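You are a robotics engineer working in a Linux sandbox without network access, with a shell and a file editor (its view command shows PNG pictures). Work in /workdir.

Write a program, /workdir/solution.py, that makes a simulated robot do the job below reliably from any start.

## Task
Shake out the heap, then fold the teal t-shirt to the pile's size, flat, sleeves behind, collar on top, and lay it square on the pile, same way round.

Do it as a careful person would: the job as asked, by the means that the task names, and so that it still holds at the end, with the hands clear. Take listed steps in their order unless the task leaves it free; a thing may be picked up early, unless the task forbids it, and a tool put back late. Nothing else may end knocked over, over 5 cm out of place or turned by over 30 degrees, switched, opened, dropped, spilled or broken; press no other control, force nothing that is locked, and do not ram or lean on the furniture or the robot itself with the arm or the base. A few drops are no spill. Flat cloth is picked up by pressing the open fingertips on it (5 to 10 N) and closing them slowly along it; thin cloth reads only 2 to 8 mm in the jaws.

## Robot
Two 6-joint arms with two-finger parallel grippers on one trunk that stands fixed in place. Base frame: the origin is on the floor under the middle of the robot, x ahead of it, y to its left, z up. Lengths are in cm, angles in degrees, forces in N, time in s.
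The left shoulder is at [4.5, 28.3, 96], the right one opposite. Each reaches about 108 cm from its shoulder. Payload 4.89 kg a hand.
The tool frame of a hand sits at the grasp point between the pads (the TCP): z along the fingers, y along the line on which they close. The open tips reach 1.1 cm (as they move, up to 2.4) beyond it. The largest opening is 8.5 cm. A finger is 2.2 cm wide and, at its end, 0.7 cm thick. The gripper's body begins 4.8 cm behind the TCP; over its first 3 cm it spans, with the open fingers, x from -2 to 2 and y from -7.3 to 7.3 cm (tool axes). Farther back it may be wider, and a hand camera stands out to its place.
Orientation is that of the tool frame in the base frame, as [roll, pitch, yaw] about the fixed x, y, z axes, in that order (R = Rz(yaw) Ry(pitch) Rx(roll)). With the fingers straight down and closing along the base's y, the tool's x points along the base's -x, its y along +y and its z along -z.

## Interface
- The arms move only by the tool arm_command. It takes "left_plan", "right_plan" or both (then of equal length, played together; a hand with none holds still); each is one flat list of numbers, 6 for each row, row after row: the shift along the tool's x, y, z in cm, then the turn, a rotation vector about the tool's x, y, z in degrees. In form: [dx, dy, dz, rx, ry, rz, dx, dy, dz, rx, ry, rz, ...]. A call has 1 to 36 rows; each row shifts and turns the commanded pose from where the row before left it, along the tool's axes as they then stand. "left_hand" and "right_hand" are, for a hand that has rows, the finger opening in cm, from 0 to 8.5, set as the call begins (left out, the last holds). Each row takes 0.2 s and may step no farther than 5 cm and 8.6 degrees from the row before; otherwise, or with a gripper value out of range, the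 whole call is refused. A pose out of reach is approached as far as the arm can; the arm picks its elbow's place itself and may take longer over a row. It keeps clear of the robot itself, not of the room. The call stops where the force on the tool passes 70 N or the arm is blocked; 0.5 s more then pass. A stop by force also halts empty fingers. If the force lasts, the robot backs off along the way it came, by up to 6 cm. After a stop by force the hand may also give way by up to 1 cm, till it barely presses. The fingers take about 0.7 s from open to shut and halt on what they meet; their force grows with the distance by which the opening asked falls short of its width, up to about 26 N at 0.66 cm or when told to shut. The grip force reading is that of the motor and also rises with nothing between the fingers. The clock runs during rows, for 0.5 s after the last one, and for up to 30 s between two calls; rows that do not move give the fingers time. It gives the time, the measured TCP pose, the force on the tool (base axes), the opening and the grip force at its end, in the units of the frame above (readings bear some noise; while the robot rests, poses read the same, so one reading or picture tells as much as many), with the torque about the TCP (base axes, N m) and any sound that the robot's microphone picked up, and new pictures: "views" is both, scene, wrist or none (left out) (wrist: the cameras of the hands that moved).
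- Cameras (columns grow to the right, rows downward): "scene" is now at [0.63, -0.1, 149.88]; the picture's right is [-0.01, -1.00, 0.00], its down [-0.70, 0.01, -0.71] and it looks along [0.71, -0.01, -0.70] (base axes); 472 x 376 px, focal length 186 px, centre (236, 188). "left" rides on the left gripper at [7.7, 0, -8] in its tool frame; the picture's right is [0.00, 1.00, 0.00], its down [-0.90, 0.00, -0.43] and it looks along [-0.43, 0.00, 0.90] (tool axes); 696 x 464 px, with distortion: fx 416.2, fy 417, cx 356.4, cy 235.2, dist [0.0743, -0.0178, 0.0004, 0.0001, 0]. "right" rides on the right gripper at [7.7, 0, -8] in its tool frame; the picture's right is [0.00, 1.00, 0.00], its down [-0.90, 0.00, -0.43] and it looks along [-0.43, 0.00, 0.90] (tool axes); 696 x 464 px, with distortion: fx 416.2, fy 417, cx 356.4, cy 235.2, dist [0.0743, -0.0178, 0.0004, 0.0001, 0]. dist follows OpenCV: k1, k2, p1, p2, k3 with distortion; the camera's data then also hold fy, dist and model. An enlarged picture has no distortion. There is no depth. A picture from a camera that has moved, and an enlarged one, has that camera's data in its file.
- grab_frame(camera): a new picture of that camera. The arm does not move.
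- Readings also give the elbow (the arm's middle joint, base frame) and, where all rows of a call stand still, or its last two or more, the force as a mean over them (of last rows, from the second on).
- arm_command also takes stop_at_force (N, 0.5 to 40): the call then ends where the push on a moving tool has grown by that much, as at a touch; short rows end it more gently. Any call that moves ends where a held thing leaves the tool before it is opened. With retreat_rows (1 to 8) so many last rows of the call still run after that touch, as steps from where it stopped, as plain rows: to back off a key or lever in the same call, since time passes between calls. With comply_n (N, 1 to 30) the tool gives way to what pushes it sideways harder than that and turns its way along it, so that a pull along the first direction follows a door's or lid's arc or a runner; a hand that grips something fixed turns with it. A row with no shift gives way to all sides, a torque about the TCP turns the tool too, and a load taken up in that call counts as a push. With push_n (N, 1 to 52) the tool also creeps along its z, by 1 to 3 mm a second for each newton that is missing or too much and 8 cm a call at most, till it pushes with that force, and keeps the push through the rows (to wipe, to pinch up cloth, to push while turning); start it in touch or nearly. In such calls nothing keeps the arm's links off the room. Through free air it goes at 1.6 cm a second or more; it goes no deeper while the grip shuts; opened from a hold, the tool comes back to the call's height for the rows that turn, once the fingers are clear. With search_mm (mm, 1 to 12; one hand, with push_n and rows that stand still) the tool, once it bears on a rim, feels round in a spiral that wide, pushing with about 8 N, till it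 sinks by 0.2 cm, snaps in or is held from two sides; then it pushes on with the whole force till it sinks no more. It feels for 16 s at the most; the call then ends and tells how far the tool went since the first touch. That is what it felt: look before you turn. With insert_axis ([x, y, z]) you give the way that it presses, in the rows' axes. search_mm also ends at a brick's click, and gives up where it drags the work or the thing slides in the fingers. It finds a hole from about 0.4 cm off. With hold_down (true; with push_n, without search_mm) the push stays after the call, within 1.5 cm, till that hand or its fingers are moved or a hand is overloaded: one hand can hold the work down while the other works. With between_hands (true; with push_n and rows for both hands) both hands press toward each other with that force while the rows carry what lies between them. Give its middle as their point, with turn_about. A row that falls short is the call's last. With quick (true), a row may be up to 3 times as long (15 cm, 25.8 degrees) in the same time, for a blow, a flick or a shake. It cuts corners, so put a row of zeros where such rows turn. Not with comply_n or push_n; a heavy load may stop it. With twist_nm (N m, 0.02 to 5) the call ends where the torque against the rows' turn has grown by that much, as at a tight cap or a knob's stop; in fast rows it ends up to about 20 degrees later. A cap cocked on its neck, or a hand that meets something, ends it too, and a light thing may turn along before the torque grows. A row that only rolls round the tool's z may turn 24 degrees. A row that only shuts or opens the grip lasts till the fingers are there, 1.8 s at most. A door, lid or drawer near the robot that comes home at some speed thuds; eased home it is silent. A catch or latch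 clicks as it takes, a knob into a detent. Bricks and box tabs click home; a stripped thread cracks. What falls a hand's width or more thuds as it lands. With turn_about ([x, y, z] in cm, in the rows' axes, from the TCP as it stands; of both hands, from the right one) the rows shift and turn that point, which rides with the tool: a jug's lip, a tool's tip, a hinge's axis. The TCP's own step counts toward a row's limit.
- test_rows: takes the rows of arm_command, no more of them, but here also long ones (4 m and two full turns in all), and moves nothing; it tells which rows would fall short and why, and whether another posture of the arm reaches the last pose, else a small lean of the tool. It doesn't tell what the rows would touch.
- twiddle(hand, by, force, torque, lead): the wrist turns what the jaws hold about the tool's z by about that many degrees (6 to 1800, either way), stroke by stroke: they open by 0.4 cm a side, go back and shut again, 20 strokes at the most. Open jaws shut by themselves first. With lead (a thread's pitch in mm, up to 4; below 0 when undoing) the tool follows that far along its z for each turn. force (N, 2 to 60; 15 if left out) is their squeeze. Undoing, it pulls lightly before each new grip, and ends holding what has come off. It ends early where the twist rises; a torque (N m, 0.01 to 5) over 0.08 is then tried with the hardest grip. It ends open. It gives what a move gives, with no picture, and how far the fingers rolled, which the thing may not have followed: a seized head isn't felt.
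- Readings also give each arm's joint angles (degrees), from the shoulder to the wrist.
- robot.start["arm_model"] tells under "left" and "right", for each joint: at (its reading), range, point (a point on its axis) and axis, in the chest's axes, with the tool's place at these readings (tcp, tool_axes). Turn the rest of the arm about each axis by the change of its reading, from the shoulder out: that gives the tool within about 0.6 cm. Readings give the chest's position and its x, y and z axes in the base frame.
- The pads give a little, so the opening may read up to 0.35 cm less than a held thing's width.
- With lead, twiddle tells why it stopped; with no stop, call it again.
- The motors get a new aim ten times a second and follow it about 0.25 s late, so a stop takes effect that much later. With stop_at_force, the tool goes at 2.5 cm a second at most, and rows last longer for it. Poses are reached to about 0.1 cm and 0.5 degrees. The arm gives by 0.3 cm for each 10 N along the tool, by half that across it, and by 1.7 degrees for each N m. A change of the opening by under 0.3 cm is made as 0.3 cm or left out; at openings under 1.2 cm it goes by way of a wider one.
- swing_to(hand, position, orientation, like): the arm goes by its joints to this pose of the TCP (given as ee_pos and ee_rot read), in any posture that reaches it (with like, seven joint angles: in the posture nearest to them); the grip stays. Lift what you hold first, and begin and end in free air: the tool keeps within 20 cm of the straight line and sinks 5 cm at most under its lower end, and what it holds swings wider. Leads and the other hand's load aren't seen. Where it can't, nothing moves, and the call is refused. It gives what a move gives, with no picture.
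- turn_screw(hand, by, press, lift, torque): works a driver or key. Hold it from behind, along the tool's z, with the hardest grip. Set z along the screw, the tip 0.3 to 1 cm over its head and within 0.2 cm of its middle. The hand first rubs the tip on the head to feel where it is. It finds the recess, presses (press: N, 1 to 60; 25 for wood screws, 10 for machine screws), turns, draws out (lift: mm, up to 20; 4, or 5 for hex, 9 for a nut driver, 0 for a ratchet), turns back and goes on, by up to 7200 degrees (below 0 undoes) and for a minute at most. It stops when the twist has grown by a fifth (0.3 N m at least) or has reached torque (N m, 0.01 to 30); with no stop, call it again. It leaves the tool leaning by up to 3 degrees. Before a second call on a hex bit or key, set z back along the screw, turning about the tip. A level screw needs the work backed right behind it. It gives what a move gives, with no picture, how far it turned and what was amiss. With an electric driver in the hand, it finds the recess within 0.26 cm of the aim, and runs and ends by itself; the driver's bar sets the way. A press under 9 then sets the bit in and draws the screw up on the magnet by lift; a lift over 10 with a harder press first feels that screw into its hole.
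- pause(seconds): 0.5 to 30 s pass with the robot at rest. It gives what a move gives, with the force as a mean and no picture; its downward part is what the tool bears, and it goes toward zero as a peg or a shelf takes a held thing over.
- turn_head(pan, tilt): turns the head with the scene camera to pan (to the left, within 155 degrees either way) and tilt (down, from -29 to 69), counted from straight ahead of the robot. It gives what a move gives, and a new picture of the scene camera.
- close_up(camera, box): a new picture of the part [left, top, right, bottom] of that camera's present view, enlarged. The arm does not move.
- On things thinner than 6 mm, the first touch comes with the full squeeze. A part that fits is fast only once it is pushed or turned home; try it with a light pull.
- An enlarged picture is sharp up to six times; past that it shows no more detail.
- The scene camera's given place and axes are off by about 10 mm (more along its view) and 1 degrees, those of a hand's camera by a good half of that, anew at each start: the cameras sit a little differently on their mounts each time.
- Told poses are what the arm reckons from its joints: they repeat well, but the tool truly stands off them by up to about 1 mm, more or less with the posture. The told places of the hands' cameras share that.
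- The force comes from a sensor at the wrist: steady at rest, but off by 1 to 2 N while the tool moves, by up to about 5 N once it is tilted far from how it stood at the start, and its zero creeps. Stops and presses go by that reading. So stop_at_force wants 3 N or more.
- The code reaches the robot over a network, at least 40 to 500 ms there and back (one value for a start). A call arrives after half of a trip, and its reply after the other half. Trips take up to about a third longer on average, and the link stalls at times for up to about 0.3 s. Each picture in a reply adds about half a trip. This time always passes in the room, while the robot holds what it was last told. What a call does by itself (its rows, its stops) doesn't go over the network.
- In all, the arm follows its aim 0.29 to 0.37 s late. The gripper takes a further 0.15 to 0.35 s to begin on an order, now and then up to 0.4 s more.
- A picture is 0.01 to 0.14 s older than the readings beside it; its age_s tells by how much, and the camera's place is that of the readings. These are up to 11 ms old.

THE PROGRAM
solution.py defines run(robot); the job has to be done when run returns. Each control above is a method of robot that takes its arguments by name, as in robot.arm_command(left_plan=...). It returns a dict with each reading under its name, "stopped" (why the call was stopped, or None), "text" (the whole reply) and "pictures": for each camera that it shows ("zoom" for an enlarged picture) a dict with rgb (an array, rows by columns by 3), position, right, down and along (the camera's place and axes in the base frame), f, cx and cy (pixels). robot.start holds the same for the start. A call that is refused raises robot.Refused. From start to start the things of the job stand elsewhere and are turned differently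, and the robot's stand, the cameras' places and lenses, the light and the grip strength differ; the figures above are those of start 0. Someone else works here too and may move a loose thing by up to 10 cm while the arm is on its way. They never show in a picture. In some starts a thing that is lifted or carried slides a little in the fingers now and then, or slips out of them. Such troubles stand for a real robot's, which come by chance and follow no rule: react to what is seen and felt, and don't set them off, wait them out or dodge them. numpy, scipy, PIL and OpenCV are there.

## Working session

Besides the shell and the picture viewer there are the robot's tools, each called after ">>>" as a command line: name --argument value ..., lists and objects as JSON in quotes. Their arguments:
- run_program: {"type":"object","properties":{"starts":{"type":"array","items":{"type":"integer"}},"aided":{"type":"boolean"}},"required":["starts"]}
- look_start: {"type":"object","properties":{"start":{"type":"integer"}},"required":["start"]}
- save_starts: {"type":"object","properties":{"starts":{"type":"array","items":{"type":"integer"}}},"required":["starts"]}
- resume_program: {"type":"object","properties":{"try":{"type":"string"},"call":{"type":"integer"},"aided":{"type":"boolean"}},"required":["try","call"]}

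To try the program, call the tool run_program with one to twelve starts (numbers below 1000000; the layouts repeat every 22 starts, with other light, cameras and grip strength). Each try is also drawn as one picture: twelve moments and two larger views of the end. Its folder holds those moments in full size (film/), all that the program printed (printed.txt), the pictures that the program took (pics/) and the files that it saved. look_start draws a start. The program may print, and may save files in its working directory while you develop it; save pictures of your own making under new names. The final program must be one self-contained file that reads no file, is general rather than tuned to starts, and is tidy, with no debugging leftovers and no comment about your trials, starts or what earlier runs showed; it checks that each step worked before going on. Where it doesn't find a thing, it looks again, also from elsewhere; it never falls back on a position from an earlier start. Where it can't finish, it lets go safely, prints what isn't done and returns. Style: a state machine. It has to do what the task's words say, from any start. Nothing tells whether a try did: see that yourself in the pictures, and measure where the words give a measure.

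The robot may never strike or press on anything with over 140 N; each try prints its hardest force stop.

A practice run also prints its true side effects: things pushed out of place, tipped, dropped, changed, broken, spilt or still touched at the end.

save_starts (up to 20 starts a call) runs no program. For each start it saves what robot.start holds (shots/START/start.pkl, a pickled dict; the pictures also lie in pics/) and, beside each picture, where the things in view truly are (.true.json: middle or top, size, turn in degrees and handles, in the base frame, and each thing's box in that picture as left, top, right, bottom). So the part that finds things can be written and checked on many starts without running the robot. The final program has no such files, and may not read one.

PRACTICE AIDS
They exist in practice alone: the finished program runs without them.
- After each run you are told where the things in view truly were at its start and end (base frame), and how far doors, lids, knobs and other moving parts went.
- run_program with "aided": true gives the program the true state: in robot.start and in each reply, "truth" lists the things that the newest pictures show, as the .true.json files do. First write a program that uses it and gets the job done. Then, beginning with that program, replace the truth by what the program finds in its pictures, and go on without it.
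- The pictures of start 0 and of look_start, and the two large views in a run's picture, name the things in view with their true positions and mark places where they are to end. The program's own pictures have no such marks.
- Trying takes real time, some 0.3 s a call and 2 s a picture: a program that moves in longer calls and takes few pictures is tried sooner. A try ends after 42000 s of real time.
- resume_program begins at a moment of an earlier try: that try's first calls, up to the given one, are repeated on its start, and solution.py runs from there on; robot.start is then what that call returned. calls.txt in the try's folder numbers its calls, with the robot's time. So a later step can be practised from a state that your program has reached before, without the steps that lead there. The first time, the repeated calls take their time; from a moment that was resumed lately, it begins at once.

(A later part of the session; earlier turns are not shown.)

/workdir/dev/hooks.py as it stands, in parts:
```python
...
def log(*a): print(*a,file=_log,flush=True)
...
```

>>> run_program --starts '[0,1,2,3,4,5,6,7,8,9,10,11]' --aided true

```text
start 0: the program ran to its end; ended at 175 s after 95 calls; force stops 0; side effects: none; picture: runs/017_start0/film.png
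truly, at the start (base frame, cm): small teal t-shirt middle [73.5, 2.5, 76.2], its own corners (two of the hem, then the upper outer ends) [[67.4, 2.1, 73.1], [70.9, 1.5, 73.2], [76.9, -6.7, 73.1], [68.4, 10.0, 73.1]], the middle of its top edge [83.2, 0.7, 73.2], 21% lying open; folded small t-shirt middle [87.8, -32.7, 76.1], turned -66.0 degrees
truly, at the end (base frame, cm): small teal t-shirt middle [86.9, -32.5, 77.7], its own corners (two of the hem, then the upper outer ends) [[88.4, -20.7, 73.2], [95.0, -40.8, 76.1], [97.1, -33.5, 77.5], [88.2, -21.6, 77.6]], the middle of its top edge [97.9, -28.7, 77.4], 38% lying open; folded small t-shirt middle [87.8, -32.7, 76.1], turned -66.0 degrees; folded small t-shirt middle [87.5, -32.6, 74.0], turned -68.0 degrees

start 1: the program ran to its end; ended at 284 s after 124 calls; force stops 0; side effects: none; picture: runs/017_start1/film.png
truly, at the start (base frame, cm): small teal t-shirt middle [73.5, 2.5, 76.2], its own corners (two of the hem, then the upper outer ends) [[67.4, 2.1, 73.1], [70.9, 1.5, 73.2], [76.9, -6.7, 73.1], [68.4, 10.0, 73.1]], the middle of its top edge [83.2, 0.7, 73.2], 21% lying open; folded small t-shirt middle [90.4, -28.5, 76.1], turned -109.0 degrees; folded small t-shirt middle [90.2, -27.9, 74.0], turned -112.0 degrees; narrow chimney middle [70.0, -70.5, 76.5], turned -90.0 degrees
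truly, at the end (base frame, cm): small teal t-shirt middle [86.7, -26.3, 76.5], its own corners (two of the hem, then the upper outer ends) [[88.6, -6.5, 73.2], [81.7, -22.1, 73.6], [94.6, -28.8, 77.3], [90.1, -19.9, 73.1]], the middle of its top edge [99.8, -33.1, 77.3], 39% lying open; folded small t-shirt middle [90.6, -34.3, 76.1], turned -94.0 degrees; folded small t-shirt middle [90.2, -33.9, 74.0], turned -98.0 degrees

start 2: the program ran to its end; ended at 201 s after 80 calls; force stops 0; side effects: none; picture: runs/017_start2/film.png
truly, at the start (base frame, cm): small teal t-shirt middle [73.5, 2.5, 76.2], its own corners (two of the hem, then the upper outer ends) [[67.4, 2.1, 73.1], [70.9, 1.5, 73.2], [76.9, -6.7, 73.1], [68.4, 10.0, 73.1]], the middle of its top edge [83.2, 0.7, 73.2], 21% lying open; folded small t-shirt middle [80.4, -31.4, 76.1], turned -72.0 degrees
truly, at the end (base frame, cm): small teal t-shirt middle [68.6, 5.2, 73.7], its own corners (two of the hem, then the upper outer ends) [[81.9, -6.2, 73.7], [64.5, -20.8, 73.2], [82.3, 2.3, 74.4], [76.1, 22.3, 73.1]], the middle of its top edge [67.4, 23.2, 74.5], 55% lying open

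start 3: the program ran to its end; ended at 111 s after 60 calls; force stops 0; side effects: none; picture: runs/017_start3/film.png
truly, at the start (base frame, cm): small teal t-shirt middle [73.5, 2.5, 76.2], its own corners (two of the hem, then the upper outer ends) [[67.4, 2.1, 73.1], [70.9, 1.5, 73.2], [76.9, -6.7, 73.1], [68.4, 10.0, 73.1]], the middle of its top edge [83.2, 0.7, 73.2], 21% lying open; folded small t-shirt middle [77.6, -40.1, 76.1], turned -88.0 degrees; folded small t-shirt middle [77.4, -39.7, 74.0], turned -91.0 degrees
truly, at the end (base frame, cm): small teal t-shirt middle [84.0, 11.3, 73.7], its own corners (two of the hem, then the upper outer ends) [[61.0, 18.0, 73.2], [61.2, 0.0, 74.1], [96.0, -7.7, 74.2], [93.8, 12.6, 73.1]], the middle of its top edge [103.5, 12.7, 73.2], 74% lying open

start 4: the program ran to its end; ended at 128 s after 62 calls; force stops 0; side effects: none; picture: runs/017_start4/film.png
truly, at the start (base frame, cm): small teal t-shirt middle [73.5, 2.5, 76.2], its own corners (two of the hem, then the upper outer ends) [[67.3, 2.1, 73.1], [70.9, 1.6, 73.2], [76.9, -6.7, 73.1], [68.4, 10.0, 73.1]], the middle of its top edge [83.2, 0.8, 73.2], 21% lying open; folded small t-shirt middle [82.7, -25.3, 76.1], turned -83.0 degrees; folded small t-shirt middle [82.7, -24.6, 74.0], turned -85.0 degrees
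truly, at the end (base frame, cm): small teal t-shirt middle [84.1, 11.6, 73.7], its own corners (two of the hem, then the upper outer ends) [[61.2, 19.0, 73.2], [62.0, -0.5, 74.1], [95.8, -7.0, 73.1], [94.1, 13.5, 73.1]], the middle of its top edge [103.2, 13.0, 73.2], 72% lying open

start 5: the program ran to its end; ended at 225 s after 103 calls; force stops 0; side effects: none; picture: runs/017_start5/film.png
truly, at the start (base frame, cm): small teal t-shirt middle [73.5, 2.5, 76.2], its own corners (two of the hem, then the upper outer ends) [[67.4, 2.1, 73.1], [70.9, 1.5, 73.2], [76.9, -6.7, 73.1], [68.4, 10.0, 73.1]], the middle of its top edge [83.2, 0.7, 73.2], 21% lying open; folded small t-shirt middle [86.1, -32.7, 76.1], turned -108.0 degrees; folded small t-shirt middle [85.9, -32.2, 74.0], turned -111.0 degrees
truly, at the end (base frame, cm): small teal t-shirt middle [71.3, 5.5, 73.8], its own corners (two of the hem, then the upper outer ends) [[79.4, 1.0, 74.6], [63.8, -19.7, 74.1], [90.7, -6.2, 73.2], [64.5, 27.3, 75.7]], the middle of its top edge [80.9, 17.7, 73.2], 61% lying open

start 6: the program ran to its end; ended at 191 s after 105 calls; force stops 0; side effects: child tee is still touched; picture: runs/017_start6/film.png
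truly, at the start (base frame, cm): small teal t-shirt middle [73.5, 2.5, 76.2], its own corners (two of the hem, then the upper outer ends) [[67.4, 2.1, 73.1], [70.9, 1.5, 73.2], [76.9, -6.7, 73.1], [68.4, 10.0, 73.1]], the middle of its top edge [83.2, 0.7, 73.2], 21% lying open; folded small t-shirt middle [81.4, -38.6, 76.1], turned -113.0 degrees; folded small t-shirt middle [81.2, -37.7, 74.0], turned -116.0 degrees
truly, at the end (base frame, cm): small teal t-shirt middle [73.7, -31.8, 76.6], its own corners (two of the hem, then the upper outer ends) [[84.0, -24.7, 73.7], [74.5, -44.3, 77.3], [76.3, -38.1, 77.5], [81.4, -29.1, 77.3]], the middle of its top edge [85.1, -36.9, 77.4], 37% lying open; folded small t-shirt middle [81.4, -38.6, 76.1], turned -113.0 degrees; folded small t-shirt middle [81.2, -37.7, 74.0], turned -116.0 degrees; pan ring middle [87.5, -67.0, 74.2], turned -70.0 degrees

start 7: the program ran to its end; ended at 263 s after 114 calls; force stops 0; side effects: child tee is still touched; picture: runs/017_start7/film.png
truly, at the start (base frame, cm): small teal t-shirt middle [73.5, 2.5, 76.2], its own corners (two of the hem, then the upper outer ends) [[67.3, 2.1, 73.1], [70.9, 1.6, 73.2], [76.9, -6.7, 73.1], [68.4, 10.0, 73.1]], the middle of its top edge [83.2, 0.8, 73.2], 21% lying open; folded small t-shirt middle [80.0, -27.6, 76.1], turned -112.0 degrees; folded small t-shirt middle [79.9, -26.8, 74.0], turned -114.0 degrees
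truly, at the end (base frame, cm): small teal t-shirt middle [75.6, -24.9, 76.5], its own corners (two of the hem, then the upper outer ends) [[80.2, -8.7, 73.2], [72.1, -18.7, 74.0], [83.4, -34.2, 77.2], [82.6, -16.6, 73.5]], the middle of its top edge [88.6, -32.2, 77.3], 44% lying open; folded small t-shirt middle [81.3, -32.1, 76.1], turned -87.0 degrees; folded small t-shirt middle [80.0, -30.8, 74.0], turned -96.0 degrees

start 8: the program ran to its end; ended at 189 s after 95 calls; force stops 0; side effects: none; picture: runs/017_start8/film.png
truly, at the start (base frame, cm): small teal t-shirt middle [73.5, 2.5, 76.2], its own corners (two of the hem, then the upper outer ends) [[67.4, 2.1, 73.1], [70.9, 1.5, 73.2], [76.9, -6.7, 73.1], [68.4, 10.0, 73.1]], the middle of its top edge [83.2, 0.7, 73.2], 21% lying open; folded small t-shirt middle [85.6, -36.2, 76.1], turned -71.0 degrees; folded small t-shirt middle [85.4, -35.6, 74.0], turned -74.0 degrees
truly, at the end (base frame, cm): small teal t-shirt middle [83.3, -35.4, 77.8], its own corners (two of the hem, then the upper outer ends) [[83.3, -22.5, 73.2], [90.9, -45.3, 76.7], [91.8, -35.9, 77.2], [86.9, -25.3, 76.9]], the middle of its top edge [96.1, -33.7, 77.3], 38% lying open; folded small t-shirt middle [85.6, -36.2, 76.1], turned -71.0 degrees; folded small t-shirt middle [85.4, -35.6, 74.0], turned -74.0 degrees

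start 9: the program ran to its end; ended at 122 s after 63 calls; force stops 0; side effects: none; picture: runs/017_start9/film.png
truly, at the start (base frame, cm): small teal t-shirt middle [73.5, 2.5, 76.2], its own corners (two of the hem, then the upper outer ends) [[67.4, 2.1, 73.1], [70.9, 1.5, 73.2], [76.9, -6.7, 73.1], [68.4, 10.0, 73.1]], the middle of its top edge [83.2, 0.7, 73.2], 21% lying open; folded small t-shirt middle [86.0, -31.2, 76.1], turned -79.0 degrees; folded small t-shirt middle [86.0, -30.3, 74.0], turned -82.0 degrees
truly, at the end (base frame, cm): small teal t-shirt middle [83.2, 10.3, 73.8], its own corners (two of the hem, then the upper outer ends) [[60.3, 16.7, 73.2], [61.1, -0.5, 73.8], [93.7, -9.1, 73.2], [93.5, 11.5, 73.1]], the middle of its top edge [101.8, 12.8, 73.2], 71% lying open

start 10: the program ran to its end; ended at 206 s after 99 calls; force stops 0; side effects: none; picture: runs/017_start10/film.png
truly, at the start (base frame, cm): small teal t-shirt middle [73.5, 2.5, 76.2], its own corners (two of the hem, then the upper outer ends) [[67.3, 2.1, 73.1], [70.9, 1.6, 73.2], [76.9, -6.7, 73.1], [68.4, 10.0, 73.1]], the middle of its top edge [83.2, 0.8, 73.2], 21% lying open; folded small t-shirt middle [82.4, -38.3, 76.1], turned -94.0 degrees; folded small t-shirt middle [82.3, -38.4, 74.0], turned -97.0 degrees
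truly, at the end (base frame, cm): small teal t-shirt middle [65.5, -2.4, 74.2], its own corners (two of the hem, then the upper outer ends) [[60.4, 17.9, 73.2], [79.0, 10.2, 74.3], [63.1, -17.4, 75.5], [59.6, -16.1, 76.4]], the middle of its top edge [72.9, -16.6, 73.2], 40% lying open

start 11: the program ran to its end; ended at 327 s after 154 calls; force stops 0; side effects: none; picture: runs/017_start11/film.png
truly, at the start (base frame, cm): small teal t-shirt middle [73.5, 2.5, 76.2], its own corners (two of the hem, then the upper outer ends) [[67.4, 2.1, 73.1], [70.9, 1.5, 73.2], [76.9, -6.7, 73.1], [68.4, 10.0, 73.1]], the middle of its top edge [83.2, 0.7, 73.2], 21% lying open; folded small t-shirt middle [83.0, -40.9, 76.1], turned -98.0 degrees; folded small t-shirt middle [82.8, -41.1, 74.0], turned -101.0 degrees
truly, at the end (base frame, cm): small teal t-shirt middle [80.1, -37.5, 76.5], its own corners (two of the hem, then the upper outer ends) [[78.2, -18.9, 73.2], [82.0, -32.8, 73.1], [88.9, -45.9, 77.2], [85.4, -28.0, 73.5]], the middle of its top edge [92.7, -42.2, 77.3], 41% lying open; folded small t-shirt middle [84.2, -45.6, 76.1], turned -84.0 degrees; folded small t-shirt middle [83.6, -44.4, 74.0], turned -90.0 degrees
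```

```bash
cd /workdir; cat > dev/sum.sh <<'E'
#!/bin/bash
for r in "$@"; do echo "--- $r"; grep -h "VARIANT\|TROUBLE\|BOX\|=====\|SEE\|OFF\|Error" $r/log.txt | cut -c1-130 | tr '\n' '|' | sed 's/===== //g; s/SEE area //g; s/ print True/p/g; s/ print False//g; s/  */ /g; s/survey|//'; echo; done
E
chmod +x dev/sum.sh; dev/sum.sh runs/017_start{0,1,2,3,4,5,6,7,8,9,10,11}
```

```text
--- runs/017_start0
VARIANT False 0|look|301p|shake_out|look|1027p|lay_by_shoulders|look|1396p|fold_left_side|1092p|BOX [104.6 13.6] -0.7 [-44.2 -24.3] [-0.3 9.6]|fold_right_side|788p|BOX [81.9 13.3] -1.2 [-21.5 -9.7] [21.5 9.7]|fold_in_half|BOX [ 87.2 -32.4] 25.1 [-7.6 26.4] [36. 60.8]|inspect|OFF [0.1 0.8] 1.0|BOX [ 87.5 -32. ] 26.1 [-12.2 -13. ] [12.2 13. ]|
--- runs/017_start1
VARIANT True 0|look|303p|shake_out|look|946p|lay_by_shoulders|look|1372p|fold_left_side|1057p|BOX [104.4 13.7] -1.6 [-44. -22.8] [-0.2 9.4]|fold_right_side|774p|BOX [82.1 13.7] -2.1 [-21.8 -9.5] [21.8 9.5]|fold_in_half|BOX [87.1 -2.4] -9.2 [-30.1 3.5] [14.6 26.5]|slide_on_pile|582p|inspect|OFF [-1.9 3.4] -12.0|BOX [ 89.4 -24.5] -30.4 [-14.8 -13.5] [14.8 13.5]|nudge|inspect|OFF [-1. 3.] -11.5|BOX [ 90.2 -25.2] -29.9 [-14.6 -13.8] [14.6 13.8]|nudge|inspect|OFF [-0.1 2.6] -12.0|BOX [ 90.9 -25.9] -30.4 [-14.2 -13.8] [14.2 13.8]|
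--- runs/017_start2
VARIANT False 20|look|303p|shake_out|look|655|shake_out|look|832|shake_out|look|780|
--- runs/017_start3
VARIANT True 20|look|310|shake_out|look|1078p|lay_by_shoulders|look|1405p|fold_left_side|TROUBLE a hand fell short of its aim|BOX [104.4 12.2] -2.0 [-43.8 -21.3] [ 0.3 22.6]|
--- runs/017_start4
VARIANT False 35|look|305p|shake_out|look|963p|lay_by_shoulders|look|1350p|fold_left_side|TROUBLE a hand fell short of its aim|BOX [104.6 13.1] -0.7 [-43.5 -21. ] [-1. 21.9]|
--- runs/017_start5
VARIANT True 35|look|299p|shake_out|look|966p|lay_by_shoulders|look|1312p|shake_out|TROUBLE the left hand cannot pinch at [102. 6.]|let_go|look|1313p|shake_out|TROUBLE the left hand cannot pinch at [102. 6.]|let_go|look|1312p|shake_out|look|597|shake_out|look|892p|
--- runs/017_start6
VARIANT False 0|look|304p|shake_out|look|1049p|lay_by_shoulders|look|1410p|fold_left_side|1088p|BOX [103.7 12.4] -2.1 [-43.9 -20.7] [-0.1 9.7]|fold_right_side|796p|BOX [81.6 12.7] -2.1 [-21.8 -9.5] [21.8 9.5]|fold_in_half|BOX [ 74.1 -32.2] -22.6 [-33.8 28.6] [11.6 59.3]|inspect|OFF [-8.2 2.6] 0.0|BOX [ 74.7 -32.9] -22.6 [-11.5 -12.7] [11.5 12.7]|nudge|TROUBLE the right hand does not hold the cloth|
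--- runs/017_start7
VARIANT True 0|look|303p|shake_out|look|1013p|lay_by_shoulders|look|1399p|fold_left_side|1082p|BOX [104.2 13.7] -5.2 [-43.7 -21.2] [-0.5 9.4]|fold_right_side|795p|BOX [82. 15.2] -4.7 [-21.4 -9.8] [21.4 9.8]|fold_in_half|BOX [78. -1.3] -10.2 [-20.7 5.7] [22.6 28.1]|slide_on_pile|599p|inspect|OFF [-2.3 0.9] 12.0|BOX [ 78.3 -25.6] -8.5 [-12.2 -16.2] [12.2 16.2]|nudge|TROUBLE the right hand does not hold the cloth|
--- runs/017_start8
VARIANT False 20|look|299p|shake_out|look|993p|lay_by_shoulders|look|1309p|fold_left_side|1044p|BOX [104.8 14. ] 2.8 [-43.7 -20.5] [-0.7 9.9]|fold_right_side|758p|BOX [82.5 12.9] 2.8 [-21.2 -10.1] [21.2 10.1]|fold_in_half|BOX [ 83.5 -34.6] 19.5 [-7.7 30.3] [35.9 60.5]|inspect|OFF [-0.6 0.8] -1.5|BOX [ 84.6 -35.6] 18.0 [-12.3 -12.9] [12.3 12.9]|
--- runs/017_start9
VARIANT True 20|look|304p|shake_out|look|832p|lay_by_shoulders|look|1350p|fold_left_side|TROUBLE a hand fell short of its aim|BOX [103.9 11.8] -1.0 [-43.5 -21.7] [-1.1 22.5]|
--- runs/017_start10
VARIANT False 35|look|303p|shake_out|look|865p|lay_by_shoulders|look|1274p|shake_out|TROUBLE stopped in row 1 (left hand): the held thing left the tool; the commanded pose is now the measured one|let_go|look|401|shake_out|look|566|
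--- runs/017_start11
VARIANT True 35|look|309p|shake_out|look|1120|shake_out|look|925p|lay_by_shoulders|look|1366p|fold_left_side|1089p|BOX [104.3 13. ] 1.4 [-43.6 -20.2] [-0.2 10.3]|fold_right_side|792p|BOX [81.9 12.3] 0.4 [-21.6 -10. ] [21.6 10. ]|fold_in_half|BOX [ 79.9 -14.7] -3.8 [-21.7 15.7] [22. 37.2]|slide_on_pile|578p|inspect|OFF [-1.4 6.7] 12.0|BOX [ 82.4 -33.9] 4.5 [-12.1 -15.1] [12.1 15.1]|nudge|inspect|OFF [-1.3 2.5] 12.0|BOX [ 82. -38.] 4.5 [-11.6 -17.3] [11.6 17.3]|nudge|inspect|OFF [-1.4 1.9] 12.0|BOX [ 81.8 -38.7] 4.5 [-11.5 -18. ] [11.5 18. ]|
```

```bash
cd /workdir; ls runs/017_start0 | tr '\n' ' '; cat > dev/seq.py <<'E'
import sys,glob,cv2,numpy as np,os
# rows: runs; columns: last look before folding, then the fold pictures
sc=float(sys.argv[1]); N=int(sys.argv[2]); R=[]
for r in sys.argv[3:]:
    fs=sorted(glob.glob(r+'/plan_*.png')); k=[i for i,f in enumerate(fs) if 'look' not in f]
    fs=fs[max(0,k[0]-1):] if k else fs[-2:]
    row=[]
    for f in fs[:N]:
        im=cv2.imread(f); n=os.path.basename(f)
        im=im[115:375,145:425] if 'insp' not in n else im[90:350,140:420]
        if 'slide' in n: im=cv2.imread(f)[115:375,220:500]
        im=cv2.resize(im,None,fx=sc,fy=sc,interpolation=cv2.INTER_AREA if sc<1 else cv2.INTER_CUBIC)
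        cv2.putText(im,r.split('start')[-1]+' '+n[5:-4],(2,12),0,.42,(0,255,255),1); row.append(im)
    while len(row)<N: row.append(row[0]*0)
    R.append(np.hstack(row))
cv2.imwrite('pics/m.png',np.vstack(R))
E
python3 dev/seq.py 1.0 5 runs/017_start{0,6,8,1,7,11}
```

```text
calls.txt film film.png log.txt pics plan_01_look.png plan_02_look.png plan_03_look.png plan_06_fold_left_side.png plan_09_fold_right_side.png plan_12_inspect.png printed.txt solution.py view_04_fold_left_side.jpg view_05_fold_left_side.jpg view_07_fold_right_side.jpg view_08_fold_right_side.jpg view_10_fold_in_half.jpg view_11_fold_in_half.jpg 
```

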